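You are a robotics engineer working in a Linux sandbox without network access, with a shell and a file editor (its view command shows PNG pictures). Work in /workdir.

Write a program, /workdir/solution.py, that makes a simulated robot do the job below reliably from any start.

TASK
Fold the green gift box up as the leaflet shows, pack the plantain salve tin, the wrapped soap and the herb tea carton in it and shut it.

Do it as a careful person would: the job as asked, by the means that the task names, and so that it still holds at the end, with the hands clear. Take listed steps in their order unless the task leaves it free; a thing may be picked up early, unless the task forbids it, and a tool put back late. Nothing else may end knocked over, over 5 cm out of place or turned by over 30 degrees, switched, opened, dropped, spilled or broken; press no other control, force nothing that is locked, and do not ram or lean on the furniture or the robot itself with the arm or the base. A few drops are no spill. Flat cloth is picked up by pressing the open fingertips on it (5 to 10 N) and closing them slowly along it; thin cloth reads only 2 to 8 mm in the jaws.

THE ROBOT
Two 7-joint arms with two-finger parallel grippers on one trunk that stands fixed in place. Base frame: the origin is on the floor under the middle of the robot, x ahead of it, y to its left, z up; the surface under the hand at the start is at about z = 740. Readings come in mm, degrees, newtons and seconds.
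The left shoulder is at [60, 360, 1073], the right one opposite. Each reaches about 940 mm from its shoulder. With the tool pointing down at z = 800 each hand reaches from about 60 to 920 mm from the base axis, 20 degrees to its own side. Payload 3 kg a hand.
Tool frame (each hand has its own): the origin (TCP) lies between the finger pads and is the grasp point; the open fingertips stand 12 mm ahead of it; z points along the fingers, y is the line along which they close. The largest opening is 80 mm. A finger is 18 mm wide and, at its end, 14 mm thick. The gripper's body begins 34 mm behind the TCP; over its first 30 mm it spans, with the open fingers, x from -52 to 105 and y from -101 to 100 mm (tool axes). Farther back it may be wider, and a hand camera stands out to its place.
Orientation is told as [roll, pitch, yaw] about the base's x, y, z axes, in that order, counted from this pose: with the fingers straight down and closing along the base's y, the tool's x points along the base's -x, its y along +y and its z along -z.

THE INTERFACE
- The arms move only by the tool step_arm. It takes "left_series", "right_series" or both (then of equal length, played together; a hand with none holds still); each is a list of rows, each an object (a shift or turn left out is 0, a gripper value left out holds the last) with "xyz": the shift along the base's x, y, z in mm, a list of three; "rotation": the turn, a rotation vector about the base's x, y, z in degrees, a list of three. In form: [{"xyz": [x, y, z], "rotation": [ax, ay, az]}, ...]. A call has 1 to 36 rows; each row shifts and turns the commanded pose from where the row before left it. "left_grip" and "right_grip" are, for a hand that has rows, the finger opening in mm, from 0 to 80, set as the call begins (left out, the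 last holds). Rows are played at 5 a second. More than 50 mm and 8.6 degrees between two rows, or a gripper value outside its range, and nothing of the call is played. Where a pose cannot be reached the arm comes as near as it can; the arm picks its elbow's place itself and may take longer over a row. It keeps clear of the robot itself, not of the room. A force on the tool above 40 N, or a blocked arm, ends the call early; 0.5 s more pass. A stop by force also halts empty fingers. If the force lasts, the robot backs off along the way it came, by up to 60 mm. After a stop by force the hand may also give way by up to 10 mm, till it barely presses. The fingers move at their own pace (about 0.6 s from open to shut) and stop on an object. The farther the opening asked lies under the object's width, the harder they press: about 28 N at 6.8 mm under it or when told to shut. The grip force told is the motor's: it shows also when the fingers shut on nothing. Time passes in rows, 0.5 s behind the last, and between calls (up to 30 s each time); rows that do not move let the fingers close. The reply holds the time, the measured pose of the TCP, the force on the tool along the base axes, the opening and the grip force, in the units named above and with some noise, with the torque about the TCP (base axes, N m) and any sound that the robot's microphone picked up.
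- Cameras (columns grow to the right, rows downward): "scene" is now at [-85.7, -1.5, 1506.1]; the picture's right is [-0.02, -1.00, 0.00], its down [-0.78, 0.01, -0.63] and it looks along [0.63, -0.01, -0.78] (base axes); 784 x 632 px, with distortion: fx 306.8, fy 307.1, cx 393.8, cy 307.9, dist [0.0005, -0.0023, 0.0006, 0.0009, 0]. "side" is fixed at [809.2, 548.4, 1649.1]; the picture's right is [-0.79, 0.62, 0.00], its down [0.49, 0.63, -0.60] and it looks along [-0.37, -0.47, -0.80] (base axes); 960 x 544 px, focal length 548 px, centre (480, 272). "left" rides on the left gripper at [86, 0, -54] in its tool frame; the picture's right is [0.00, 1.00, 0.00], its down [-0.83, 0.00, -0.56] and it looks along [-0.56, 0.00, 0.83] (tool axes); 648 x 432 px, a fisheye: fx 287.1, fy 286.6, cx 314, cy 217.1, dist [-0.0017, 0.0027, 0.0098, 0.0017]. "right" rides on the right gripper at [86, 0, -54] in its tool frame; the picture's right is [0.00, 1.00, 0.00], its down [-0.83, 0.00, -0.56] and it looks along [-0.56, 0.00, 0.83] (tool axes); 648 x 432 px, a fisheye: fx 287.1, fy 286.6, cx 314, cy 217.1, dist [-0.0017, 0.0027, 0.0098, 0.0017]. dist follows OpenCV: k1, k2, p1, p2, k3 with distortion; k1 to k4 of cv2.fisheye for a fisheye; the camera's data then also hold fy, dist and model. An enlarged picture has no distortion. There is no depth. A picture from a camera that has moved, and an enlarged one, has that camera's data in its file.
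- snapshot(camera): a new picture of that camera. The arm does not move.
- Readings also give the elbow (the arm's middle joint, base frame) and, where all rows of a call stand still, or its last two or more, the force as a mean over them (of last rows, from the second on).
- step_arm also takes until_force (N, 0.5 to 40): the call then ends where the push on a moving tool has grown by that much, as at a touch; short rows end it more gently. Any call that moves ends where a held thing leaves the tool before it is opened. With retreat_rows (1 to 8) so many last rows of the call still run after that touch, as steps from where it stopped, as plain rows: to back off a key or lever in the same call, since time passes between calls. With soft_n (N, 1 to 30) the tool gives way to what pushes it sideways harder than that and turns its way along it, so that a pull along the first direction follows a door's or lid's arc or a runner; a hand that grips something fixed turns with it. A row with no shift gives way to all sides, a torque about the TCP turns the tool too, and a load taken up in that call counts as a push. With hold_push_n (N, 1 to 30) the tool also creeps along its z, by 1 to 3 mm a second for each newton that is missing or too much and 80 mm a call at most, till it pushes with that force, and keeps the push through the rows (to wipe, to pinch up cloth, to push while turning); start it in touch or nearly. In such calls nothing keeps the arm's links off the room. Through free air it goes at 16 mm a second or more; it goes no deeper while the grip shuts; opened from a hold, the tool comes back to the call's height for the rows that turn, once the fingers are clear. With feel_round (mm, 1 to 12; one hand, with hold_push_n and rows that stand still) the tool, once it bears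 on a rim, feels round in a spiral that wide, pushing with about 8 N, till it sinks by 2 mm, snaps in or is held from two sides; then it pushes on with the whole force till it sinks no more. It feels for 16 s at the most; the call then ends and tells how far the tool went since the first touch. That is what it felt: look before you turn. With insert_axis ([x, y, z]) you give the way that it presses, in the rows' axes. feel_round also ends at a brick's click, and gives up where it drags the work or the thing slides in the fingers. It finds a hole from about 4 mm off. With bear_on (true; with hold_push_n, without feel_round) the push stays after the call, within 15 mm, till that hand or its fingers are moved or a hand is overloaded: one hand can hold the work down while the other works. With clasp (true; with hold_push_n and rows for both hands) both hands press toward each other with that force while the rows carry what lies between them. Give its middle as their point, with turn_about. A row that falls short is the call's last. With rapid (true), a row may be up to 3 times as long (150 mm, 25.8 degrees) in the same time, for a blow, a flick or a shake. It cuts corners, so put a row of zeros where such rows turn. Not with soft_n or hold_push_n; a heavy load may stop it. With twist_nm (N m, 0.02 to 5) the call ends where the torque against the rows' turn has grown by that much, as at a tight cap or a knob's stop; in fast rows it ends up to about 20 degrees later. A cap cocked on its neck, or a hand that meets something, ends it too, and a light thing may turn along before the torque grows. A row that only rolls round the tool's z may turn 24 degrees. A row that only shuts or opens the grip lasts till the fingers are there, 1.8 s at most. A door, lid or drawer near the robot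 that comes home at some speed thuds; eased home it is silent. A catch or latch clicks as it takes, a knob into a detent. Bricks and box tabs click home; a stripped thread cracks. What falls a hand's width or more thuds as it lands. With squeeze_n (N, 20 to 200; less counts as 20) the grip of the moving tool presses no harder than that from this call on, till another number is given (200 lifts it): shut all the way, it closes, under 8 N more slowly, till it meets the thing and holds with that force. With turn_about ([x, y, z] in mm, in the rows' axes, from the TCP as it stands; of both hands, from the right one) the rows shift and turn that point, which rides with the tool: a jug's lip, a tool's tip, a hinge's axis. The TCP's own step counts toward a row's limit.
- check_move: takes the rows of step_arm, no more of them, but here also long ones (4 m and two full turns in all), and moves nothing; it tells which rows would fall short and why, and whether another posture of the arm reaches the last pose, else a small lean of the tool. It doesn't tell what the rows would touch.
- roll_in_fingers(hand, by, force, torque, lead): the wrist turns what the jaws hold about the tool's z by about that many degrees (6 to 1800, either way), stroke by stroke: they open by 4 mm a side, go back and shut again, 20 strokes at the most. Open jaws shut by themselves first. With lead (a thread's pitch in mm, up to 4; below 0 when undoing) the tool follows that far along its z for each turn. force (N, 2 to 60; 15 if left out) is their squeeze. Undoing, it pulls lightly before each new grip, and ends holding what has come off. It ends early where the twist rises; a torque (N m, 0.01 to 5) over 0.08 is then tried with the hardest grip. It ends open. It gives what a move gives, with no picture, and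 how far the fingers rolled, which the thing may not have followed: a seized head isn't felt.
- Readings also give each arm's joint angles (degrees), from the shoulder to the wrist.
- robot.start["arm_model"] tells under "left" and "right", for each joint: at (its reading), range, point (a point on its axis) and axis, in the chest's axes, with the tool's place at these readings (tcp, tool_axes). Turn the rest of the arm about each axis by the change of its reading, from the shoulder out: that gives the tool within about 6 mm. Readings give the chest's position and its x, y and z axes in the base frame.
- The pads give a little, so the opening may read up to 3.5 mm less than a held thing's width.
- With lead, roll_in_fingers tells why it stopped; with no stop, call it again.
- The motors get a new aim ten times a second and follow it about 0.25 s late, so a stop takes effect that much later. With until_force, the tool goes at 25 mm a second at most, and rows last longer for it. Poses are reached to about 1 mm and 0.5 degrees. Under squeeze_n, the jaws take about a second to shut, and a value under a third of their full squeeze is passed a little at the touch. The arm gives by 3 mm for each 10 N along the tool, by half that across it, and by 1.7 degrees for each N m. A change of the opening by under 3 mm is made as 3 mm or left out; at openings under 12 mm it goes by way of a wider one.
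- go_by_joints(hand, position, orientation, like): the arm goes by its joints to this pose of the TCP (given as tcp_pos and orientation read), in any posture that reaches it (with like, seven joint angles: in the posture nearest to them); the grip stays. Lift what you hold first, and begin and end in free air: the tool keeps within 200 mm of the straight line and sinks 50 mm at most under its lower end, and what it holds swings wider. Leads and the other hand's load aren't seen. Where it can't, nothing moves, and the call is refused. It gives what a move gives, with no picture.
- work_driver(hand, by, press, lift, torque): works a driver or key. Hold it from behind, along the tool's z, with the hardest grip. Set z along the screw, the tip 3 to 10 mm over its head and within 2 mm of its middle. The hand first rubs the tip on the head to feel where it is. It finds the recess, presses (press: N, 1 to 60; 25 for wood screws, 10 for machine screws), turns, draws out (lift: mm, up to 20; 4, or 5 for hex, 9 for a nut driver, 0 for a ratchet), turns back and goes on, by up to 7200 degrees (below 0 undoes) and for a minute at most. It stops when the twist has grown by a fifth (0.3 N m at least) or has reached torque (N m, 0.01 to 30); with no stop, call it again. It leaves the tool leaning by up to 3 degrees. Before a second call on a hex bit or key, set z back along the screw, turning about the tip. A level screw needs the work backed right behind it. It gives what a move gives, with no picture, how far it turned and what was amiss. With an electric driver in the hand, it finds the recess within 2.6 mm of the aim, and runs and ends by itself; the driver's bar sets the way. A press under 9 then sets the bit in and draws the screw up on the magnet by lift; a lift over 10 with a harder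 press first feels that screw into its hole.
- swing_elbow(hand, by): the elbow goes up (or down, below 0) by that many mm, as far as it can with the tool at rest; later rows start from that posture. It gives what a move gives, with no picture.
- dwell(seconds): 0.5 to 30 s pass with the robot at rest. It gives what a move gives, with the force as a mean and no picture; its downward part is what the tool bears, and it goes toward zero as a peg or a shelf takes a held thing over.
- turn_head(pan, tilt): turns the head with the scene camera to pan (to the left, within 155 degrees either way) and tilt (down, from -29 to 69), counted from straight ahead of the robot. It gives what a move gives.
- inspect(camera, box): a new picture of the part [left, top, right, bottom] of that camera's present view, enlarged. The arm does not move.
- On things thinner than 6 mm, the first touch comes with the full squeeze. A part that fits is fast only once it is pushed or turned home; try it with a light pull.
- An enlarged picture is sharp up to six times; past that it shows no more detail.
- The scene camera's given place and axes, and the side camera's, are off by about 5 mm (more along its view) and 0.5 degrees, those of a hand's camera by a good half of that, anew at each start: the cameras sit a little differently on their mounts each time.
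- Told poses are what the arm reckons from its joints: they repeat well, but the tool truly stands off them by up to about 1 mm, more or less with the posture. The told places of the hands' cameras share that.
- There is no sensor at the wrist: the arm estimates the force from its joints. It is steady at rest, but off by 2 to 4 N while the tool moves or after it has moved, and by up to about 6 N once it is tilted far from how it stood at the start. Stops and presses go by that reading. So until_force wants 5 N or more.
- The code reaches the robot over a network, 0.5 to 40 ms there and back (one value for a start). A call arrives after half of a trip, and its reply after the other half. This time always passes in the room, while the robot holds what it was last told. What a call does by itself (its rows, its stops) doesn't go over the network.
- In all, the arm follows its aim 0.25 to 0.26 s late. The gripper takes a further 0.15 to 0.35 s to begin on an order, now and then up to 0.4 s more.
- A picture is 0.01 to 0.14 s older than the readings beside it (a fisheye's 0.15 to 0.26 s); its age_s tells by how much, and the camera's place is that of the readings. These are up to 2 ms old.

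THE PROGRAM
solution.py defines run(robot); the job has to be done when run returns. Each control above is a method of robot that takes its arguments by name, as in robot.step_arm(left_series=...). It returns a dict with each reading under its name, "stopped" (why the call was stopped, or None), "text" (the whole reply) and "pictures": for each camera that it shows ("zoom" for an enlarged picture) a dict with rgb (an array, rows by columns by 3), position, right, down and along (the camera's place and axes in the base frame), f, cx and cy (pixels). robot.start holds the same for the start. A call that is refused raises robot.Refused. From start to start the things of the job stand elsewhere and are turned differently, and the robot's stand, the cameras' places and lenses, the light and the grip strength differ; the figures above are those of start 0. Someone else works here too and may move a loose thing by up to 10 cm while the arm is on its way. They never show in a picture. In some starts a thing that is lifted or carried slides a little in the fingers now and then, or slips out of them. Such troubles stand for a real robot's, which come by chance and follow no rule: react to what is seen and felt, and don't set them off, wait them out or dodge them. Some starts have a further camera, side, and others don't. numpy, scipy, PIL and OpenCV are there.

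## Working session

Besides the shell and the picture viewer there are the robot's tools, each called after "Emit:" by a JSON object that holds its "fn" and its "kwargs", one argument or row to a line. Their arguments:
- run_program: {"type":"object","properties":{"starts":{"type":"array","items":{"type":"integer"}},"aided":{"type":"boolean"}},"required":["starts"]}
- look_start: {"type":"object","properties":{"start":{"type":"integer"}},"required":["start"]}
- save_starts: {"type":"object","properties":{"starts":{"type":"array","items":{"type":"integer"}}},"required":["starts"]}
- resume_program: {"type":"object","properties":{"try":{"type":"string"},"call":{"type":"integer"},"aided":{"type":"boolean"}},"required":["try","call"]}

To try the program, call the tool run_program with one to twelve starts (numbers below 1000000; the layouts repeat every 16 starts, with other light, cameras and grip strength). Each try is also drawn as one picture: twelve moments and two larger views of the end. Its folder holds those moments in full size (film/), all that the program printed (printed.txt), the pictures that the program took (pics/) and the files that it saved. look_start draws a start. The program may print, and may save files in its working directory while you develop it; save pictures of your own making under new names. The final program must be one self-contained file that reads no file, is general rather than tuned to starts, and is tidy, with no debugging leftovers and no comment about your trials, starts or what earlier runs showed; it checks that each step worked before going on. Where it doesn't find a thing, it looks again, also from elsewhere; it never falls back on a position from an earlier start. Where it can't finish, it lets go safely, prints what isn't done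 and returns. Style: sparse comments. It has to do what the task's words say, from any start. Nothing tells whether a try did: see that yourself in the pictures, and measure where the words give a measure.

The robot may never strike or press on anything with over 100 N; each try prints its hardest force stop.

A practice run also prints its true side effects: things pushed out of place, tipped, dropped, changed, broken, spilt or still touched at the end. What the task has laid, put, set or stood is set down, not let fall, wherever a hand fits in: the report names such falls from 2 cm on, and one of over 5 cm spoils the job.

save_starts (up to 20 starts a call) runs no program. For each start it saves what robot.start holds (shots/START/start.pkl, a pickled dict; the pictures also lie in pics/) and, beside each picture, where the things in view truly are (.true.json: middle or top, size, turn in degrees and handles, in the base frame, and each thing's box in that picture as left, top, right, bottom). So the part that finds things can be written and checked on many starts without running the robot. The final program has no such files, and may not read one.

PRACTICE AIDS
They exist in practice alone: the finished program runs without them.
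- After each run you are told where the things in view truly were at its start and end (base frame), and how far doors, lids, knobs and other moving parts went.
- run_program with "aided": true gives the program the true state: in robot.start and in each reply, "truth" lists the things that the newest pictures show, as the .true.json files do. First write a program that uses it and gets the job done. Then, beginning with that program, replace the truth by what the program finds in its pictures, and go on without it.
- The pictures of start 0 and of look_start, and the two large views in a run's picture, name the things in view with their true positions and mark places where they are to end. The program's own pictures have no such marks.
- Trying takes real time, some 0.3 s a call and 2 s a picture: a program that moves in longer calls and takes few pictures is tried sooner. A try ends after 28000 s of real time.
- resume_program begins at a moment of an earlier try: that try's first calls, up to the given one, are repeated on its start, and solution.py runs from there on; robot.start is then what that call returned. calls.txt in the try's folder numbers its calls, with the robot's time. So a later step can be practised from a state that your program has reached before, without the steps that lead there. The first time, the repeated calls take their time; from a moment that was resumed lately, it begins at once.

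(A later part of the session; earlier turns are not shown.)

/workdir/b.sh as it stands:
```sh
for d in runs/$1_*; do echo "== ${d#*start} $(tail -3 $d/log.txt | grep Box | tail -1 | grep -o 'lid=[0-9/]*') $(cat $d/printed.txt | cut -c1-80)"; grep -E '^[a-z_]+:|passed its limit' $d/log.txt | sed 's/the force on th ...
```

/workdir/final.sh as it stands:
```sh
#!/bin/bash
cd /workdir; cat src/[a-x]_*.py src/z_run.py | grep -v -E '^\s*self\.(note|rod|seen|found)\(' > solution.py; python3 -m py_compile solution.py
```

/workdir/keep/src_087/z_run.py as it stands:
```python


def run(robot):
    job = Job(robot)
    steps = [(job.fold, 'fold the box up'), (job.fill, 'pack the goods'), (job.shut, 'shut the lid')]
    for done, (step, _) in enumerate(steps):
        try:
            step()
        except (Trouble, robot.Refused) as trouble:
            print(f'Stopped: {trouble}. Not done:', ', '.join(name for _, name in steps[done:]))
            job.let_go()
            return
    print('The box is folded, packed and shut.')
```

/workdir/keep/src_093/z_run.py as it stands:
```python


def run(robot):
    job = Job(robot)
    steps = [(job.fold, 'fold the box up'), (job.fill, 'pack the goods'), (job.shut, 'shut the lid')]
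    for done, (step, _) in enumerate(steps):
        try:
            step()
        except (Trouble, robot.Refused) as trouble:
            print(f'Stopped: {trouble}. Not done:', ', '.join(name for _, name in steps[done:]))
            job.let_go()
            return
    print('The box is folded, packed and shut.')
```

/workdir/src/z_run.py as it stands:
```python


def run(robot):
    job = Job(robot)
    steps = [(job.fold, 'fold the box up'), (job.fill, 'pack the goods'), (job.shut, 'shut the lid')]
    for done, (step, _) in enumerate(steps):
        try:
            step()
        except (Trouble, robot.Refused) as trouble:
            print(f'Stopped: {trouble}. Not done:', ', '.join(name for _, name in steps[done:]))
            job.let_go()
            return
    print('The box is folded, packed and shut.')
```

Emit:
{"fn": "run_program", "kwargs": {
  "starts": [85,88,90,91,97,98],
  "aided": true
}}

```text
start 85: the program ran to its end; ended at 1030 s after 606 calls; force stops 1, the hardest at 40 N; side effects: none; picture: runs/100_start85/film.png
truly, at the start (base frame, mm): green gift box middle [497.0, 36.0, 741.0], turned -107.0 degrees; plantain salve tin middle [661.0, 234.0, 749.0], turned 105.0 degrees; green gift box inside top [501.0, 35.0, 743.0], turned -107.0 degrees; wrapped soap middle [765.0, 247.0, 749.0], turned -108.0 degrees; herb tea carton middle [661.0, -198.0, 749.0], turned 42.0 degrees; green gift box right lid wing middle [622.0, -109.0, 741.0], turned to 0.0 degrees (shut 90.0, open 0.0); green gift box right back ear middle [541.0, -95.0, 741.0], turned to 0.0 degrees (shut 90.0, open 0.0); green gift box lid middle [651.0, -10.0, 741.0], turned to -0.0 degrees (shut 90.0, open 0.0); green gift box left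 inner wall middle [551.0, 214.0, 741.0], turned to 0.0 degrees (shut 90.0, open 0.0); green gift box tuck flap middle [723.0, -32.0, 741.0], turned to -0.0 degrees (shut 90.0, open 0.0); green gift box back wall middle [575.0, 13.0, 741.0], turned to -0.0 degrees (shut 90.0, open 0.0); green gift box left wall top middle [542.0, 184.0, 741.0], turned to 0.0 degrees (shut 90.0, open 0.0); green gift box right outer wall middle [462.0, -80.0, 741.0], turned to -0.0 degrees (shut 90.0, open 0.0); green gift box right wall top middle [453.0, -111.0, 741.0], turned to 0.0 degrees (shut 90.0, open 0.0); green gift box left outer wall middle [533.0, 153.0, 741.0], turned to -0.0 degrees (shut 90.0, open 0.0); green gift box right inner wall middle [444.0, -141.0, 741.0], turned to 0.0 degrees (shut 90.0, open 0.0)
truly, at the end (base frame, mm): green gift box middle [446.0, 3.0, 742.0], turned -87.0 degrees; plantain salve tin middle [442.0, 2.0, 752.0], turned 103.0 degrees; green gift box inside top [450.0, 3.0, 743.0], turned -87.0 degrees; wrapped soap middle [447.0, 51.0, 752.0], turned 180.0 degrees; herb tea carton middle [450.0, -48.0, 753.0], turned 5.0 degrees; green gift box left wall top middle [441.0, 93.0, 798.0], turned to 94.9 degrees (shut 90.0, open 0.0); green gift box right wall top middle [450.0, -87.0, 798.0], turned to 94.8 degrees (shut 90.0, open 0.0); green gift box left outer wall middle [441.0, 96.0, 770.0], turned to 89.6 degrees (shut 90.0, open 0.0); green gift box left back ear middle [470.0, 94.0, 768.0], turned to 89.5 degrees (shut 90.0, open 0.0); green gift box right outer wall middle [451.0, -91.0, 770.0], turned to 89.6 degrees (shut 90.0, open 0.0); green gift box left inner wall middle [441.0, 89.0, 770.0], turned to 84.9 degrees (shut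 90.0, open 0.0); green gift box right back ear middle [479.0, -86.0, 768.0], turned to 89.5 degrees (shut 90.0, open 0.0); green gift box left lid wing middle [442.0, 83.0, 776.0], turned to 96.0 degrees (shut 90.0, open 0.0); green gift box right front ear middle [420.0, -89.0, 769.0], turned to 89.4 degrees (shut 90.0, open 0.0); green gift box right inner wall middle [450.0, -84.0, 770.0], turned to 84.9 degrees (shut 90.0, open 0.0); green gift box left front ear middle [411.0, 91.0, 769.0], turned to 89.4 degrees (shut 90.0, open 0.0)
truly, parts that move: green gift box right lid wing turns from 90 (shut) to 0 (open) degrees: 0 at the start, 0 to 162.8 on the way, 93.5 at the end; green gift box right back ear turns from 90 (shut) to 0 (open) degrees: 0 at the start, -28 to 140.8 on the way, 89.5 at the end; green gift box lid turns from 90 (shut) to 0 (open) degrees: -0 at the start, -0 to 91.3 on the way, 91.3 at the end; green gift box left inner wall turns from 90 (shut) to 0 (open) degrees: 0 at the start, 0 to 106.3 on the way, 84.9 at the end; green gift box tuck flap turns from 90 (shut) to 0 (open) degrees: -0 at the start, -0 to 112.9 on the way, 88.3 at the end; green gift box back wall turns from 90 (shut) to 0 (open) degrees: -0 at the start, -0 to 148.3 on the way, 91.3 at the end; green gift box left wall top turns from 90 (shut) to 0 (open) degrees: 0 at the start, 0 to 99.3 on the way, 94.9 at the end; green gift box right outer wall turns from 90 (shut) to 0 (open) degrees: -0 at the start, -0 to 90.4 on the way, 89.6 at the end

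start 88: the program ran to its end; ended at 957 s after 574 calls; force stops 0; side effects: none; picture: runs/100_start88/film.png
truly, at the start (base frame, mm): green gift box middle [576.0, -23.0, 741.0], turned -99.0 degrees; plantain salve tin middle [526.0, 216.0, 749.0], turned -160.0 degrees; green gift box inside top [580.0, -24.0, 743.0], turned -99.0 degrees; wrapped soap middle [716.0, 296.0, 749.0], turned -158.0 degrees; herb tea carton middle [737.0, -326.0, 749.0], turned 3.0 degrees; green gift box right inner wall middle [546.0, -206.0, 741.0], turned to 0.0 degrees (shut 90.0, open 0.0); green gift box right wall top middle [551.0, -175.0, 741.0], turned to 0.0 degrees (shut 90.0, open 0.0); green gift box right outer wall middle [556.0, -143.0, 741.0], turned to -0.0 degrees (shut 90.0, open 0.0); green gift box right front ear middle [479.0, -121.0, 741.0], turned to -0.0 degrees (shut 90.0, open 0.0); green gift box right back ear middle [636.0, -147.0, 741.0], turned to 0.0 degrees (shut 90.0, open 0.0); green gift box left inner wall middle [606.0, 160.0, 741.0], turned to 0.0 degrees (shut 90.0, open 0.0); green gift box left front ear middle [516.0, 101.0, 741.0], turned to -0.0 degrees (shut 90.0, open 0.0); green gift box left wall top middle [601.0, 129.0, 741.0], turned to 0.0 degrees (shut 90.0, open 0.0); green gift box left outer wall middle [596.0, 97.0, 741.0], turned to -0.0 degrees (shut 90.0, open 0.0); green gift box right lid wing middle [718.0, -151.0, 741.0], turned to 0.0 degrees (shut 90.0, open 0.0); green gift box front wall middle [497.0, -10.0, 741.0], turned to -0.0 degrees (shut 90.0, open 0.0)
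truly, at the end (base frame, mm): green gift box middle [504.0, -10.0, 741.0], turned -92.0 degrees; plantain salve tin middle [501.0, -11.0, 752.0], turned -161.0 degrees; green gift box inside top [508.0, -10.0, 743.0], turned -92.0 degrees; wrapped soap middle [506.0, 37.0, 752.0], turned 174.0 degrees; herb tea carton middle [505.0, -60.0, 752.0], turned 0.0 degrees; green gift box right wall top middle [500.0, -100.0, 798.0], turned to 93.9 degrees (shut 90.0, open 0.0); green gift box right outer wall middle [500.0, -103.0, 770.0], turned to 89.5 degrees (shut 90.0, open 0.0); green gift box left wall top middle [507.0, 80.0, 798.0], turned to 94.9 degrees (shut 90.0, open 0.0); green gift box right front ear middle [470.0, -99.0, 769.0], turned to 89.4 degrees (shut 90.0, open 0.0); green gift box right back ear middle [529.0, -101.0, 768.0], turned to 89.5 degrees (shut 90.0, open 0.0); green gift box right inner wall middle [500.0, -96.0, 770.0], turned to 85.4 degrees (shut 90.0, open 0.0); green gift box right lid wing middle [501.0, -90.0, 776.0], turned to 94.6 degrees (shut 90.0, open 0.0); green gift box left outer wall middle [508.0, 83.0, 770.0], turned to 89.6 degrees (shut 90.0, open 0.0); green gift box left front ear middle [478.0, 81.0, 769.0], turned to 89.4 degrees (shut 90.0, open 0.0); green gift box left inner wall middle [507.0, 77.0, 770.0], turned to 85.3 degrees (shut 90.0, open 0.0); green gift box left lid wing middle [508.0, 71.0, 776.0], turned to 92.5 degrees (shut 90.0, open 0.0)
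truly, parts that move: green gift box right inner wall turns from 90 (shut) to 0 (open) degrees: 0 at the start, 0 to 112 on the way, 85.4 at the end; green gift box right wall top turns from 90 (shut) to 0 (open) degrees: 0 at the start, 0 to 95.1 on the way, 93.9 at the end; green gift box right outer wall turns from 90 (shut) to 0 (open) degrees: -0 at the start, -0 to 90.4 on the way, 89.5 at the end; green gift box right front ear turns from 90 (shut) to 0 (open) degrees: -0 at the start, -14 to 134 on the way, 89.4 at the end; green gift box right back ear turns from 90 (shut) to 0 (open) degrees: 0 at the start, -27.8 to 136.9 on the way, 89.5 at the end; green gift box left inner wall turns from 90 (shut) to 0 (open) degrees: 0 at the start, 0 to 106 on the way, 85.3 at the end; green gift box left front ear turns from 90 (shut) to 0 (open) degrees: -0 at the start, -14 to 128.5 on the way, 89.4 at the end; green gift box left wall top turns from 90 (shut) to 0 (open) degrees: 0 at the start, 0 to 99.5 on the way, 94.9 at the end

start 90: the program ran to its end; ended at 995 s after 604 calls; force stops 3, the hardest at 40 N; side effects: none; picture: runs/100_start90/film.png
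truly, at the start (base frame, mm): green gift box middle [617.0, 93.0, 741.0], turned 173.0 degrees; plantain salve tin middle [423.0, 277.0, 749.0], turned -139.0 degrees; green gift box inside top [617.0, 89.0, 743.0], turned 173.0 degrees; wrapped soap middle [447.0, 419.0, 749.0], turned -166.0 degrees; herb tea carton middle [547.0, -271.0, 749.0], turned -131.0 degrees; green gift box right lid wing middle [495.0, -53.0, 741.0], turned to 0.0 degrees (shut 90.0, open 0.0); green gift box right back ear middle [495.0, 28.0, 741.0], turned to 0.0 degrees (shut 90.0, open 0.0); green gift box lid middle [597.0, -66.0, 741.0], turned to -0.0 degrees (shut 90.0, open 0.0); green gift box tuck flap middle [587.0, -141.0, 741.0], turned to -0.0 degrees (shut 90.0, open 0.0); green gift box back wall middle [607.0, 12.0, 741.0], turned to -0.0 degrees (shut 90.0, open 0.0); green gift box right outer wall middle [496.0, 109.0, 741.0], turned to -0.0 degrees (shut 90.0, open 0.0); green gift box right wall top middle [465.0, 113.0, 741.0], turned to 0.0 degrees (shut 90.0, open 0.0); green gift box right inner wall middle [434.0, 117.0, 741.0], turned to 0.0 degrees (shut 90.0, open 0.0); green gift box left lid wing middle [699.0, -80.0, 741.0], turned to 0.0 degrees (shut 90.0, open 0.0); green gift box left back ear middle [719.0, 0.0, 741.0], turned to 0.0 degrees (shut 90.0, open 0.0); green gift box right front ear middle [516.0, 186.0, 741.0], turned to -0.0 degrees (shut 90.0, open 0.0)
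truly, at the end (base frame, mm): green gift box middle [463.0, 3.0, 741.0], turned -88.0 degrees; plantain salve tin middle [461.0, 3.0, 752.0], turned -139.0 degrees; green gift box inside top [467.0, 3.0, 743.0], turned -88.0 degrees; wrapped soap middle [464.0, 54.0, 752.0], turned 179.0 degrees; herb tea carton middle [467.0, -48.0, 752.0], turned -175.0 degrees; green gift box left wall top middle [460.0, 93.0, 798.0], turned to 94.9 degrees (shut 90.0, open 0.0); green gift box right wall top middle [466.0, -87.0, 798.0], turned to 93.9 degrees (shut 90.0, open 0.0); green gift box left outer wall middle [460.0, 96.0, 770.0], turned to 89.6 degrees (shut 90.0, open 0.0); green gift box left back ear middle [489.0, 94.0, 768.0], turned to 89.5 degrees (shut 90.0, open 0.0); green gift box right outer wall middle [466.0, -91.0, 770.0], turned to 89.5 degrees (shut 90.0, open 0.0); green gift box left inner wall middle [460.0, 90.0, 770.0], turned to 85.4 degrees (shut 90.0, open 0.0); green gift box left front ear middle [430.0, 92.0, 769.0], turned to 89.4 degrees (shut 90.0, open 0.0); green gift box right back ear middle [495.0, -86.0, 768.0], turned to 89.5 degrees (shut 90.0, open 0.0); green gift box left lid wing middle [461.0, 82.0, 776.0], turned to 96.8 degrees (shut 90.0, open 0.0); green gift box right front ear middle [436.0, -88.0, 769.0], turned to 89.4 degrees (shut 90.0, open 0.0); green gift box right inner wall middle [466.0, -83.0, 770.0], turned to 85.4 degrees (shut 90.0, open 0.0)
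truly, parts that move: green gift box right lid wing turns from 90 (shut) to 0 (open) degrees: 0 at the start, 0 to 159.2 on the way, 94.7 at the end; green gift box right back ear turns from 90 (shut) to 0 (open) degrees: 0 at the start, -27.4 to 139.4 on the way, 89.5 at the end; green gift box lid turns from 90 (shut) to 0 (open) degrees: -0 at the start, -0 to 91.3 on the way, 91.3 at the end; green gift box tuck flap turns from 90 (shut) to 0 (open) degrees: -0 at the start, -0 to 110.3 on the way, 88.3 at the end; green gift box back wall turns from 90 (shut) to 0 (open) degrees: -0 at the start, -0 to 147.6 on the way, 91.3 at the end; green gift box right outer wall turns from 90 (shut) to 0 (open) degrees: -0 at the start, -0 to 90.4 on the way, 89.5 at the end; green gift box right wall top turns from 90 (shut) to 0 (open) degrees: 0 at the start, -0.1 to 95.1 on the way, 93.9 at the end; green gift box right inner wall turns from 90 (shut) to 0 (open) degrees: 0 at the start, -0.1 to 110.2 on the way, 85.4 at the end

start 91: the program ran to its end; ended at 1022 s after 595 calls; force stops 2, the hardest at 40 N; side effects: none; picture: runs/100_start91/film.png
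truly, at the start (base frame, mm): green gift box middle [458.0, -167.0, 741.0], turned 46.0 degrees; plantain salve tin middle [544.0, 318.0, 749.0], turned 81.0 degrees; green gift box inside top [455.0, -164.0, 743.0], turned 46.0 degrees; wrapped soap middle [504.0, 183.0, 749.0], turned -126.0 degrees; herb tea carton middle [500.0, -400.0, 749.0], turned 24.0 degrees; green gift box left front ear middle [436.0, -303.0, 741.0], turned to -0.0 degrees (shut 90.0, open 0.0); green gift box front wall middle [515.0, -223.0, 741.0], turned to -0.0 degrees (shut 90.0, open 0.0); green gift box left outer wall middle [372.0, -254.0, 741.0], turned to -0.0 degrees (shut 90.0, open 0.0); green gift box left wall top middle [350.0, -277.0, 741.0], turned to 0.0 degrees (shut 90.0, open 0.0); green gift box left inner wall middle [328.0, -299.0, 741.0], turned to 0.0 degrees (shut 90.0, open 0.0); green gift box right front ear middle [594.0, -142.0, 741.0], turned to -0.0 degrees (shut 90.0, open 0.0); green gift box left back ear middle [322.0, -192.0, 741.0], turned to 0.0 degrees (shut 90.0, open 0.0); green gift box back wall middle [400.0, -110.0, 741.0], turned to -0.0 degrees (shut 90.0, open 0.0); green gift box right lid wing middle [414.0, 19.0, 741.0], turned to 0.0 degrees (shut 90.0, open 0.0); green gift box right outer wall middle [543.0, -79.0, 741.0], turned to -0.0 degrees (shut 90.0, open 0.0); green gift box right back ear middle [480.0, -30.0, 741.0], turned to 0.0 degrees (shut 90.0, open 0.0)
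truly, at the end (base frame, mm): green gift box middle [441.0, -10.0, 742.0], turned -97.0 degrees; plantain salve tin middle [438.0, -10.0, 752.0], turned 76.0 degrees; green gift box inside top [445.0, -11.0, 743.0], turned -97.0 degrees; wrapped soap middle [449.0, 41.0, 752.0], turned 171.0 degrees; herb tea carton middle [437.0, -59.0, 753.0], turned -4.0 degrees; green gift box right wall top middle [430.0, -100.0, 798.0], turned to 93.4 degrees (shut 90.0, open 0.0); green gift box right back ear middle [459.0, -103.0, 768.0], turned to 89.5 degrees (shut 90.0, open 0.0); green gift box left wall top middle [452.0, 79.0, 798.0], turned to 95.0 degrees (shut 90.0, open 0.0); green gift box right outer wall middle [430.0, -103.0, 770.0], turned to 89.5 degrees (shut 90.0, open 0.0); green gift box right inner wall middle [431.0, -96.0, 770.0], turned to 85.8 degrees (shut 90.0, open 0.0); green gift box right lid wing middle [432.0, -90.0, 776.0], turned to 94.5 degrees (shut 90.0, open 0.0); green gift box right front ear middle [400.0, -96.0, 769.0], turned to 89.4 degrees (shut 90.0, open 0.0); green gift box left outer wall middle [452.0, 83.0, 770.0], turned to 89.6 degrees (shut 90.0, open 0.0); green gift box left front ear middle [422.0, 83.0, 769.0], turned to 89.4 degrees (shut 90.0, open 0.0); green gift box left inner wall middle [451.0, 76.0, 770.0], turned to 85.1 degrees (shut 90.0, open 0.0); green gift box left back ear middle [481.0, 76.0, 768.0], turned to 89.5 degrees (shut 90.0, open 0.0)
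truly, parts that move: green gift box left front ear turns from 90 (shut) to 0 (open) degrees: -0 at the start, -12.9 to 137.6 on the way, 89.4 at the end; green gift box front wall turns from 90 (shut) to 0 (open) degrees: -0 at the start, -0 to 140.9 on the way, 89.1 at the end; green gift box left outer wall turns from 90 (shut) to 0 (open) degrees: -0 at the start, -0.3 to 90.4 on the way, 89.6 at the end; green gift box left wall top turns from 90 (shut) to 0 (open) degrees: 0 at the start, -0.1 to 99.4 on the way, 95 at the end; green gift box left inner wall turns from 90 (shut) to 0 (open) degrees: 0 at the start, 0 to 106.9 on the way, 85.1 at the end; green gift box right front ear turns from 90 (shut) to 0 (open) degrees: -0 at the start, -12.9 to 133.8 on the way, 89.4 at the end; green gift box left back ear turns from 90 (shut) to 0 (open) degrees: 0 at the start, -27.8 to 139.4 on the way, 89.5 at the end; green gift box back wall turns from 90 (shut) to 0 (open) degrees: -0 at the start, -0 to 148 on the way, 91.3 at the end

start 97: the program ran to its end; ended at 1021 s after 598 calls; force stops 1, the hardest at 40 N; side effects: none; picture: runs/100_start97/film.png
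truly, at the start (base frame, mm): green gift box middle [547.0, 6.0, 741.0], turned -105.0 degrees; plantain salve tin middle [741.0, 162.0, 749.0], turned -49.0 degrees; green gift box inside top [551.0, 4.0, 743.0], turned -105.0 degrees; wrapped soap middle [513.0, 235.0, 749.0], turned -78.0 degrees; herb tea carton middle [658.0, -290.0, 749.0], turned 67.0 degrees; green gift box right inner wall middle [498.0, -173.0, 741.0], turned to 0.0 degrees (shut 90.0, open 0.0); green gift box right wall top middle [506.0, -143.0, 741.0], turned to 0.0 degrees (shut 90.0, open 0.0); green gift box right outer wall middle [514.0, -112.0, 741.0], turned to -0.0 degrees (shut 90.0, open 0.0); green gift box right back ear middle [594.0, -124.0, 741.0], turned to 0.0 degrees (shut 90.0, open 0.0); green gift box right front ear middle [440.0, -82.0, 741.0], turned to -0.0 degrees (shut 90.0, open 0.0); green gift box left inner wall middle [596.0, 184.0, 741.0], turned to 0.0 degrees (shut 90.0, open 0.0); green gift box left wall top middle [587.0, 154.0, 741.0], turned to 0.0 degrees (shut 90.0, open 0.0); green gift box right lid wing middle [675.0, -136.0, 741.0], turned to 0.0 degrees (shut 90.0, open 0.0); green gift box left outer wall middle [579.0, 123.0, 741.0], turned to -0.0 degrees (shut 90.0, open 0.0); green gift box back wall middle [625.0, -16.0, 741.0], turned to -0.0 degrees (shut 90.0, open 0.0); green gift box front wall middle [469.0, 27.0, 741.0], turned to -0.0 degrees (shut 90.0, open 0.0)
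truly, at the end (base frame, mm): green gift box middle [448.0, -7.0, 742.0], turned -94.0 degrees; plantain salve tin middle [448.0, -8.0, 752.0], turned -49.0 degrees; green gift box inside top [452.0, -8.0, 743.0], turned -94.0 degrees; wrapped soap middle [456.0, 42.0, 752.0], turned -7.0 degrees; herb tea carton middle [448.0, -57.0, 753.0], turned -1.0 degrees; green gift box right wall top middle [442.0, -97.0, 798.0], turned to 94.8 degrees (shut 90.0, open 0.0); green gift box left wall top middle [454.0, 83.0, 798.0], turned to 95.0 degrees (shut 90.0, open 0.0); green gift box right outer wall middle [442.0, -101.0, 770.0], turned to 89.6 degrees (shut 90.0, open 0.0); green gift box right back ear middle [471.0, -99.0, 768.0], turned to 89.5 degrees (shut 90.0, open 0.0); green gift box right inner wall middle [442.0, -94.0, 770.0], turned to 85.0 degrees (shut 90.0, open 0.0); green gift box right lid wing middle [444.0, -88.0, 776.0], turned to 94.4 degrees (shut 90.0, open 0.0); green gift box right front ear middle [412.0, -95.0, 769.0], turned to 89.4 degrees (shut 90.0, open 0.0); green gift box left outer wall middle [454.0, 86.0, 770.0], turned to 89.6 degrees (shut 90.0, open 0.0); green gift box left back ear middle [483.0, 81.0, 768.0], turned to 89.5 degrees (shut 90.0, open 0.0); green gift box left front ear middle [424.0, 84.0, 769.0], turned to 89.4 degrees (shut 90.0, open 0.0); green gift box left inner wall middle [454.0, 79.0, 770.0], turned to 85.0 degrees (shut 90.0, open 0.0)
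truly, parts that move: green gift box right inner wall turns from 90 (shut) to 0 (open) degrees: 0 at the start, 0 to 111.1 on the way, 85 at the end; green gift box right wall top turns from 90 (shut) to 0 (open) degrees: 0 at the start, 0 to 95.1 on the way, 94.8 at the end; green gift box right outer wall turns from 90 (shut) to 0 (open) degrees: -0 at the start, -0 to 90.5 on the way, 89.6 at the end; green gift box right back ear turns from 90 (shut) to 0 (open) degrees: 0 at the start, -26.3 to 133.8 on the way, 89.5 at the end; green gift box right front ear turns from 90 (shut) to 0 (open) degrees: -0 at the start, -13.7 to 130.9 on the way, 89.4 at the end; green gift box left inner wall turns from 90 (shut) to 0 (open) degrees: 0 at the start, 0 to 107 on the way, 85 at the end; green gift box left wall top turns from 90 (shut) to 0 (open) degrees: 0 at the start, -0.1 to 99.4 on the way, 95 at the end; green gift box right lid wing turns from 90 (shut) to 0 (open) degrees: 0 at the start, 0 to 158.5 on the way, 94.4 at the end

start 98: the program ran to its end; ended at 1017 s after 603 calls; force stops 3, the hardest at 40 N; side effects: none; picture: runs/100_start98/film.png
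truly, at the start (base frame, mm): green gift box middle [501.0, 62.0, 741.0], turned -70.0 degrees; plantain salve tin middle [428.0, 348.0, 749.0], turned 88.0 degrees; green gift box inside top [505.0, 63.0, 743.0], turned -70.0 degrees; wrapped soap middle [782.0, 352.0, 749.0], turned -129.0 degrees; herb tea carton middle [710.0, -170.0, 749.0], turned 58.0 degrees; green gift box right outer wall middle [543.0, -53.0, 741.0], turned to -0.0 degrees (shut 90.0, open 0.0); green gift box right wall top middle [553.0, -83.0, 741.0], turned to 0.0 degrees (shut 90.0, open 0.0); green gift box right inner wall middle [564.0, -112.0, 741.0], turned to 0.0 degrees (shut 90.0, open 0.0); green gift box right back ear middle [614.0, -17.0, 741.0], turned to 0.0 degrees (shut 90.0, open 0.0); green gift box right front ear middle [465.0, -71.0, 741.0], turned to -0.0 degrees (shut 90.0, open 0.0); green gift box back wall middle [577.0, 90.0, 741.0], turned to -0.0 degrees (shut 90.0, open 0.0); green gift box front wall middle [425.0, 34.0, 741.0], turned to -0.0 degrees (shut 90.0, open 0.0); green gift box right lid wing middle [687.0, 21.0, 741.0], turned to 0.0 degrees (shut 90.0, open 0.0); green gift box lid middle [652.0, 117.0, 741.0], turned to -0.0 degrees (shut 90.0, open 0.0); green gift box left inner wall middle [437.0, 236.0, 741.0], turned to 0.0 degrees (shut 90.0, open 0.0); green gift box left wall top middle [448.0, 207.0, 741.0], turned to 0.0 degrees (shut 90.0, open 0.0)
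truly, at the end (base frame, mm): green gift box middle [431.0, 48.0, 741.0], turned -90.0 degrees; plantain salve tin middle [427.0, 48.0, 752.0], turned 84.0 degrees; green gift box inside top [435.0, 48.0, 743.0], turned -90.0 degrees; wrapped soap middle [435.0, 96.0, 752.0], turned 178.0 degrees; herb tea carton middle [436.0, -1.0, 752.0], turned 3.0 degrees; green gift box left wall top middle [431.0, 139.0, 798.0], turned to 94.5 degrees (shut 90.0, open 0.0); green gift box left outer wall middle [431.0, 142.0, 770.0], turned to 89.5 degrees (shut 90.0, open 0.0); green gift box left back ear middle [460.0, 139.0, 768.0], turned to 89.5 degrees (shut 90.0, open 0.0); green gift box left inner wall middle [431.0, 135.0, 770.0], turned to 84.8 degrees (shut 90.0, open 0.0); green gift box left lid wing middle [432.0, 128.0, 776.0], turned to 96.2 degrees (shut 90.0, open 0.0); green gift box left front ear middle [401.0, 139.0, 769.0], turned to 89.4 degrees (shut 90.0, open 0.0); green gift box lid middle [431.0, 48.0, 796.0], turned to 91.3 degrees (shut 90.0, open 0.0); green gift box right wall top middle [431.0, -42.0, 798.0], turned to 93.7 degrees (shut 90.0, open 0.0); green gift box back wall middle [483.0, 49.0, 770.0], turned to 91.3 degrees (shut 90.0, open 0.0); green gift box right outer wall middle [431.0, -45.0, 770.0], turned to 89.5 degrees (shut 90.0, open 0.0); green gift box right back ear middle [460.0, -42.0, 768.0], turned to 89.5 degrees (shut 90.0, open 0.0)
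truly, parts that move: green gift box right outer wall turns from 90 (shut) to 0 (open) degrees: -0 at the start, -0.1 to 90.5 on the way, 89.5 at the end; green gift box right wall top turns from 90 (shut) to 0 (open) degrees: 0 at the start, -0.1 to 95 on the way, 93.7 at the end; green gift box right inner wall turns from 90 (shut) to 0 (open) degrees: 0 at the start, -0.1 to 111.8 on the way, 85.4 at the end; green gift box right back ear turns from 90 (shut) to 0 (open) degrees: 0 at the start, -27.8 to 133.6 on the way, 89.5 at the end; green gift box right front ear turns from 90 (shut) to 0 (open) degrees: -0 at the start, -6.3 to 133.3 on the way, 89.5 at the end; green gift box back wall turns from 90 (shut) to 0 (open) degrees: -0 at the start, -0 to 148.2 on the way, 91.3 at the end; green gift box front wall turns from 90 (shut) to 0 (open) degrees: -0 at the start, -0 to 137.8 on the way, 89.1 at the end; green gift box right lid wing turns from 90 (shut) to 0 (open) degrees: 0 at the start, 0 to 159.4 on the way, 94.9 at the end
```

```bash
cd /workdir && bash b.sh 100; awk '$2>400 && $2<560 {printf "%s %s %s; ",$1,$2,substr($4,1,4)}' runs/095_start85/calls.txt
```

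```text
== 85 lid=90/91 
      1 [149.8] ! ['front_wall:1366', 'fold_front:802'] stopped in row 35 (left hand):  at 40 N (the reading
== 88 lid=88/91 
== 90 lid=90/91 
      1 set_aside: : stopped in row 4 (right hand): the held thing left the tool; the commanded pose is now the measur
      1 [143.0] ! ['attempt:1324', 'slide_blank:786'] stopped in row 3 (right hand):  at 40 N (the reading
      1 [192.5] ! ['front_wall:1366', 'fold_front:802'] stopped in row 9 (left hand):  at 40 N (the readings
      1 [859.8] ! ['grip_front:830', 'set_grip:288'] stopped in row 1 (left hand):  at 40 N (the readings
== 91 lid=90/91 
      1 [75.3] ! ['attempt:1324', 'slide_blank:787'] stopped in row 8 (right hand):  at 40 N (the reading
      1 [169.6] ! ['front_wall:1366', 'fold_front:802'] stopped in row 9 (left hand):  at 40 N (the readings
== 97 lid=90/91 
== 98 lid=90/91 
      1 [144.1] ! ['front_wall:1366', 'fold_front:802'] stopped in row 16 (left hand):  at 40 N (the reading
      1 [425.6] ! ['attempt:1324', 'raise_side:955'] stopped in row 6 (left hand):  at 40 N (the readings
231 403.2 step; 232 404.0 go_b; 233 404.8 go_b; 234 404.8 insp; 235 406.5 step; 236 407.2 go_b; 237 407.9 go_b; 238 411.2 step; 239 416.0 step; 240 418.9 step; 241 419.8 step; 242 422.1 step; 243 424.1 step; 244 425.2 step; 245 426.3 step; 246 428.0 step; 247 429.3 step; 248 430.6 step; 249 431.8 step; 250 433.9 step; 251 434.8 step; 252 437.2 step; 253 439.5 step; 254 444.4 step; 255 445.7 go_b; 256 446.4 go_b; 257 446.4 insp; 258 448.2 step; 259 448.9 go_b; 260 449.6 go_b; 261 453.0 step; 262 457.7 step; 263 460.6 step; 264 461.5 step; 265 464.1 step; 266 466.0 step; 267 467.1 step; 268 468.2 step; 269 469.9 step; 270 473.5 step; 271 474.4 step; 272 480.9 dwel; 273 482.9 step; 274 483.8 step; 275 486.1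 step; 276 487.8 step; 277 489.4 step; 278 494.1 step; 279 494.9 go_b; 280 495.6 go_b; 281 495.6 insp; 282 497.3 step; 283 498.1 go_b; 284 498.8 go_b; 285 502.1 step; 286 503.4 step; 287 506.6 step; 288 507.5 step; 289 510.0 step; 290 510.9 step; 291 518.7 step; 292 520.6 step; 293 521.7 step; 294 523.4 step; 295 524.5 step; 296 526.3 step; 297 527.7 step; 298 529.0 step; 299 529.7 step; 300 531.2 step; 301 534.5 step; 302 535.4 step; 303 538.1 step; 304 540.3 step; 305 541.8 step; 306 542.9 step; 307 543.6 step; 308 547.1 dwel; 309 547.9 step; 310 548.6 step; 311 552.1 dwel; 312 554.0 step; 313 556.3 step; 314 558.3 step; 
```

```bash
cd /workdir && ./final.sh && cp -r src keep/src_101 && cp solution.py keep/final_101.py && diff keep/final_095.py solution.py; awk 'length>120' solution.py | wc -l; grep -n "truth\|open(\|pickle\|imwrite\|np.save\|note(" solution.py | head; python3 -m pyflakes solution.py 2>&1 | head -5
```

```text
331a332,336
>         card = (self.tint.max(axis=2) < -GREEN) & (rgb[..., 1] < 235)
>         if card.mean() > 0.1:  # wood in the sun is too pale for that, and the card sets it right
>             self.tint[..., 0] -= np.clip(np.median(self.tint[card, 0]) + 0.25, 0, 0.1)
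>         red = self.tint[..., 0]
>         blue = self.tint[..., 1] + 0.7 * np.minimum(red + 0.3, 0)  # in daylight the card turns bluish
333c338
<         self.green = np.maximum(-self.tint.max(axis=2) - GREEN, np.where(sunlit > 0, sunlit, -np.inf))
---
>         self.green = np.maximum(-np.maximum(red, blue) - GREEN, np.where(sunlit > 0, sunlit, -np.inf))
509c514
<     edges = [Edges(fit_box(view, [blank], []), view, 5) for _, view in shots]
---
>     edges = [Edges(fit_box(view, [blank], []), view, 8) for _, view in shots]
521c526
<         edges = [Edges(Box(*values[:3]), view, 2.5) for _, view in shots]
---
>         edges = [Edges(Box(*values[:3]), view, 5) for _, view in shots]
748c753
<     def survey(self):
---
>     def survey(self, aside, height):
756,757c761,762
<             self.arms.go({s: [(above.world((135 * s, depth, 210)), above.axes @ stance(spin * s))] * 3 for s in HAND},
<                          grip=dict.fromkeys(HAND, 80))
---
>             poses = {s: (above.world((aside * s, depth, height)), above.axes @ stance(spin * s)) for s in HAND}
>             self.arms.go({s: [poses[s]] * 3 for s in HAND}, grip=dict.fromkeys(HAND, 80))
1053,1054c1058
<             folds = {'lid': lid + np.interp(a, (tuck, tuck + 15), (0, 2)), 'tuck': a}
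<             return self.pushing(folds, 'tuck', camera_out(1), contacts)
---
>             return self.pushing({'lid': lid, 'tuck': a}, 'tuck', camera_out(1), contacts)
1340c1344
<         if not any(self.attempt(self.survey) for _ in range(3)):
---
>         if not any(self.attempt(self.survey, *lookout) for lookout in ((135, 210), (130, 260), (170, 230))):
1382a1387
>         self.box = self.box.but({'lid': min(3, self.box.folds['lid'])})  # the bent flap can make it seem to lean
0
python3.13: No module named pyflakes
```

Emit:
{"fn": "run_program", "kwargs": {
  "starts": [99,100,101,102,103,104,105,106,107,108,109,110]
}}

```text
start 99: the program ran to its end; ended at 1194 s after 659 calls; force stops 4, the hardest at 40 N; side effects: none; picture: runs/101_start99/film.png
truly, at the start (base frame, mm): green gift box middle [644.0, 37.0, 741.0], turned 161.0 degrees; plantain salve tin middle [717.0, 247.0, 749.0], turned -151.0 degrees; green gift box inside top [643.0, 34.0, 743.0], turned 161.0 degrees; wrapped soap middle [510.0, 221.0, 749.0], turned 127.0 degrees; herb tea carton middle [749.0, -297.0, 749.0], turned 168.0 degrees; green gift box tuck flap middle [567.0, -186.0, 741.0], turned to -0.0 degrees (shut 90.0, open 0.0); green gift box lid middle [592.0, -114.0, 741.0], turned to -0.0 degrees (shut 90.0, open 0.0); green gift box right lid wing middle [494.0, -81.0, 741.0], turned to 0.0 degrees (shut 90.0, open 0.0); green gift box right front ear middle [564.0, 150.0, 741.0], turned to -0.0 degrees (shut 90.0, open 0.0); green gift box left lid wing middle [688.0, -148.0, 741.0], turned to 0.0 degrees (shut 90.0, open 0.0); green gift box right inner wall middle [470.0, 98.0, 741.0], turned to 0.0 degrees (shut 90.0, open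 0.0); green gift box back wall middle [618.0, -39.0, 741.0], turned to -0.0 degrees (shut 90.0, open 0.0); green gift box right wall top middle [499.0, 88.0, 741.0], turned to 0.0 degrees (shut 90.0, open 0.0); green gift box right back ear middle [512.0, -1.0, 741.0], turned to 0.0 degrees (shut 90.0, open 0.0); green gift box right outer wall middle [529.0, 78.0, 741.0], turned to -0.0 degrees (shut 90.0, open 0.0); green gift box front wall middle [671.0, 114.0, 741.0], turned to 0.0 degrees (shut 90.0, open 0.0)
truly, at the end (base frame, mm): green gift box middle [515.0, -2.0, 742.0], turned -89.0 degrees; plantain salve tin middle [511.0, -2.0, 752.0], turned -152.0 degrees; green gift box inside top [519.0, -2.0, 743.0], turned -89.0 degrees; wrapped soap middle [517.0, 47.0, 752.0], turned 178.0 degrees; herb tea carton middle [519.0, -51.0, 753.0], turned -177.0 degrees; green gift box right wall top middle [517.0, -93.0, 798.0], turned to 94.4 degrees (shut 90.0, open 0.0); green gift box left wall top middle [514.0, 88.0, 798.0], turned to 94.9 degrees (shut 90.0, open 0.0); green gift box right outer wall middle [517.0, -96.0, 770.0], turned to 89.5 degrees (shut 90.0, open 0.0); green gift box right front ear middle [487.0, -93.0, 769.0], turned to 89.4 degrees (shut 90.0, open 0.0); green gift box left outer wall middle [514.0, 91.0, 770.0], turned to 89.6 degrees (shut 90.0, open 0.0); green gift box right inner wall middle [517.0, -89.0, 770.0], turned to 84.8 degrees (shut 90.0, open 0.0); green gift box left front ear middle [484.0, 87.0, 769.0], turned to 89.4 degrees (shut 90.0, open 0.0); green gift box right lid wing middle [517.0, -83.0, 776.0], turned to 95.2 degrees (shut 90.0, open 0.0); green gift box right back ear middle [546.0, -92.0,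 768.0], turned to 89.5 degrees (shut 90.0, open 0.0); green gift box left inner wall middle [514.0, 84.0, 770.0], turned to 85.2 degrees (shut 90.0, open 0.0); green gift box left back ear middle [543.0, 88.0, 768.0], turned to 89.5 degrees (shut 90.0, open 0.0)
truly, parts that move: green gift box tuck flap turns from 90 (shut) to 0 (open) degrees: -0 at the start, -0 to 114.2 on the way, 88.3 at the end; green gift box lid turns from 90 (shut) to 0 (open) degrees: -0 at the start, -0 to 91.3 on the way, 91.3 at the end; green gift box right lid wing turns from 90 (shut) to 0 (open) degrees: 0 at the start, 0 to 159.9 on the way, 95.2 at the end; green gift box right front ear turns from 90 (shut) to 0 (open) degrees: -0 at the start, -6.8 to 131.4 on the way, 89.4 at the end; green gift box left lid wing turns from 90 (shut) to 0 (open) degrees: 0 at the start, 0 to 161.2 on the way, 96.6 at the end; green gift box right inner wall turns from 90 (shut) to 0 (open) degrees: 0 at the start, 0 to 111 on the way, 84.8 at the end; green gift box back wall turns from 90 (shut) to 0 (open) degrees: -0 at the start, -0 to 148.1 on the way, 91.3 at the end; green gift box right wall top turns from 90 (shut) to 0 (open) degrees: 0 at the start, 0 to 95 on the way, 94.4 at the end
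The box is folded, packed and shut.

start 100: the program ran to its end; ended at 1036 s after 573 calls; force stops 2, the hardest at 40 N; side effects: none; picture: runs/101_start100/film.png
truly, at the start (base frame, mm): green gift box middle [524.0, -90.0, 741.0], turned 156.0 degrees; plantain salve tin middle [463.0, 211.0, 749.0], turned -179.0 degrees; green gift box inside top [522.0, -94.0, 743.0], turned 156.0 degrees; wrapped soap middle [519.0, 111.0, 749.0], turned 121.0 degrees; herb tea carton middle [640.0, -494.0, 749.0], turned -4.0 degrees; green gift box lid middle [459.0, -237.0, 741.0], turned to -0.0 degrees (shut 90.0, open 0.0); green gift box tuck flap middle [429.0, -307.0, 741.0], turned to -0.0 degrees (shut 90.0, open 0.0); green gift box left lid wing middle [553.0, -279.0, 741.0], turned to 0.0 degrees (shut 90.0, open 0.0); green gift box back wall middle [491.0, -165.0, 741.0], turned to -0.0 degrees (shut 90.0, open 0.0); green gift box right front ear middle [452.0, 28.0, 741.0], turned to -0.0 degrees (shut 90.0, open 0.0); green gift box left back ear middle [595.0, -209.0, 741.0], turned to 0.0 degrees (shut 90.0, open 0.0); green gift box right lid wing middle [365.0, -197.0, 741.0], turned to 0.0 degrees (shut 90.0, open 0.0); green gift box front wall middle [556.0, -17.0, 741.0], turned to 0.0 degrees (shut 90.0, open 0.0); green gift box right back ear middle [388.0, -118.0, 741.0], turned to 0.0 degrees (shut 90.0, open 0.0); green gift box right outer wall middle [412.0, -42.0, 741.0], turned to -0.0 degrees (shut 90.0, open 0.0); green gift box left outer wall middle [635.0, -139.0, 741.0], turned to -0.0 degrees (shut 90.0, open 0.0)
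truly, at the end (base frame, mm): green gift box middle [442.0, -6.0, 741.0], turned -95.0 degrees; plantain salve tin middle [439.0, -7.0, 752.0], turned -178.0 degrees; green gift box inside top [446.0, -7.0, 743.0], turned -95.0 degrees; wrapped soap middle [448.0, 41.0, 752.0], turned 172.0 degrees; herb tea carton middle [436.0, -56.0, 752.0], turned -3.0 degrees; green gift box right wall top middle [433.0, -96.0, 798.0], turned to 93.7 degrees (shut 90.0, open 0.0); green gift box left wall top middle [450.0, 83.0, 798.0], turned to 94.1 degrees (shut 90.0, open 0.0); green gift box right back ear middle [462.0, -99.0, 768.0], turned to 89.5 degrees (shut 90.0, open 0.0); green gift box right outer wall middle [433.0, -99.0, 770.0], turned to 89.5 degrees (shut 90.0, open 0.0); green gift box right inner wall middle [433.0, -92.0, 770.0], turned to 85.6 degrees (shut 90.0, open 0.0); green gift box right lid wing middle [435.0, -86.0, 776.0], turned to 94.6 degrees (shut 90.0, open 0.0); green gift box left outer wall middle [451.0, 87.0, 770.0], turned to 89.5 degrees (shut 90.0, open 0.0); green gift box right front ear middle [403.0, -93.0, 769.0], turned to 89.4 degrees (shut 90.0, open 0.0); green gift box left front ear middle [420.0, 86.0, 769.0], turned to 89.4 degrees (shut 90.0, open 0.0); green gift box left back ear middle [479.0, 81.0, 768.0], turned to 89.5 degrees (shut 90.0, open 0.0); green gift box left inner wall middle [450.0, 80.0, 770.0], turned to 85.1 degrees (shut 90.0, open 0.0)
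truly, parts that move: green gift box lid turns from 90 (shut) to 0 (open) degrees: -0 at the start, -0 to 91.3 on the way, 91.3 at the end; green gift box tuck flap turns from 90 (shut) to 0 (open) degrees: -0 at the start, -0 to 110.6 on the way, 88.3 at the end; green gift box left lid wing turns from 90 (shut) to 0 (open) degrees: 0 at the start, 0 to 162.7 on the way, 97.1 at the end; green gift box back wall turns from 90 (shut) to 0 (open) degrees: -0 at the start, -0 to 148 on the way, 91.3 at the end; green gift box right front ear turns from 90 (shut) to 0 (open) degrees: -0 at the start, -12 to 136.2 on the way, 89.4 at the end; green gift box left back ear turns from 90 (shut) to 0 (open) degrees: 0 at the start, -27.8 to 136.3 on the way, 89.5 at the end; green gift box right lid wing turns from 90 (shut) to 0 (open) degrees: 0 at the start, 0 to 158.8 on the way, 94.6 at the end; green gift box front wall turns from 90 (shut) to 0 (open) degrees: 0 at the start, 0 to 140.5 on the way, 89.1 at the end
The box is folded, packed and shut.

start 101: the program ran to its end; ended at 1003 s after 552 calls; force stops 1, the hardest at 46 N; side effects: none; picture: runs/101_start101/film.png
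truly, at the start (base frame, mm): green gift box middle [497.0, 36.0, 741.0], turned -107.0 degrees; plantain salve tin middle [661.0, 234.0, 749.0], turned 105.0 degrees; green gift box inside top [501.0, 35.0, 743.0], turned -107.0 degrees; wrapped soap middle [765.0, 247.0, 749.0], turned -108.0 degrees; herb tea carton middle [661.0, -198.0, 749.0], turned 42.0 degrees; green gift box left inner wall middle [551.0, 214.0, 741.0], turned to 0.0 degrees (shut 90.0, open 0.0); green gift box left wall top middle [542.0, 184.0, 741.0], turned to 0.0 degrees (shut 90.0, open 0.0); green gift box left front ear middle [454.0, 167.0, 741.0], turned to -0.0 degrees (shut 90.0, open 0.0); green gift box left outer wall middle [533.0, 153.0, 741.0], turned to -0.0 degrees (shut 90.0, open 0.0); green gift box right lid wing middle [622.0, -109.0, 741.0], turned to 0.0 degrees (shut 90.0, open 0.0); green gift box right back ear middle [541.0, -95.0, 741.0], turned to 0.0 degrees (shut 90.0, open 0.0); green gift box left back ear middle [606.0, 121.0, 741.0], turned to 0.0 degrees (shut 90.0, open 0.0); green gift box right wall top middle [453.0, -111.0, 741.0], turned to 0.0 degrees (shut 90.0, open 0.0); green gift box right inner wall middle [444.0, -141.0, 741.0], turned to 0.0 degrees (shut 90.0, open 0.0); green gift box right outer wall middle [462.0, -80.0, 741.0], turned to -0.0 degrees (shut 90.0, open 0.0); green gift box lid middle [651.0, -10.0, 741.0], turned to -0.0 degrees (shut 90.0, open 0.0)
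truly, at the end (base frame, mm): green gift box middle [441.0, 7.0, 742.0], turned -88.0 degrees; plantain salve tin middle [438.0, 6.0, 752.0], turned 104.0 degrees; green gift box inside top [445.0, 7.0, 743.0], turned -88.0 degrees; wrapped soap middle [441.0, 58.0, 752.0], turned 180.0 degrees; herb tea carton middle [444.0, -41.0, 753.0], turned 5.0 degrees; green gift box left wall top middle [437.0, 97.0, 798.0], turned to 94.9 degrees (shut 90.0, open 0.0); green gift box right wall top middle [445.0, -83.0, 798.0], turned to 94.0 degrees (shut 90.0, open 0.0); green gift box left outer wall middle [437.0, 100.0, 770.0], turned to 89.5 degrees (shut 90.0, open 0.0); green gift box left back ear middle [466.0, 98.0, 768.0], turned to 89.5 degrees (shut 90.0, open 0.0); green gift box left inner wall middle [437.0, 94.0, 770.0], turned to 84.8 degrees (shut 90.0, open 0.0); green gift box left lid wing middle [438.0, 87.0, 776.0], turned to 96.2 degrees (shut 90.0, open 0.0); green gift box left front ear middle [407.0, 96.0, 769.0], turned to 89.4 degrees (shut 90.0, open 0.0); green gift box right outer wall middle [445.0, -86.0, 770.0], turned to 89.5 degrees (shut 90.0, open 0.0); green gift box right back ear middle [474.0, -82.0, 768.0], turned to 89.5 degrees (shut 90.0, open 0.0); green gift box right inner wall middle [445.0, -79.0, 770.0], turned to 85.2 degrees (shut 90.0, open 0.0); green gift box right front ear middle [415.0, -84.0, 769.0], turned to 89.4 degrees (shut 90.0, open 0.0)
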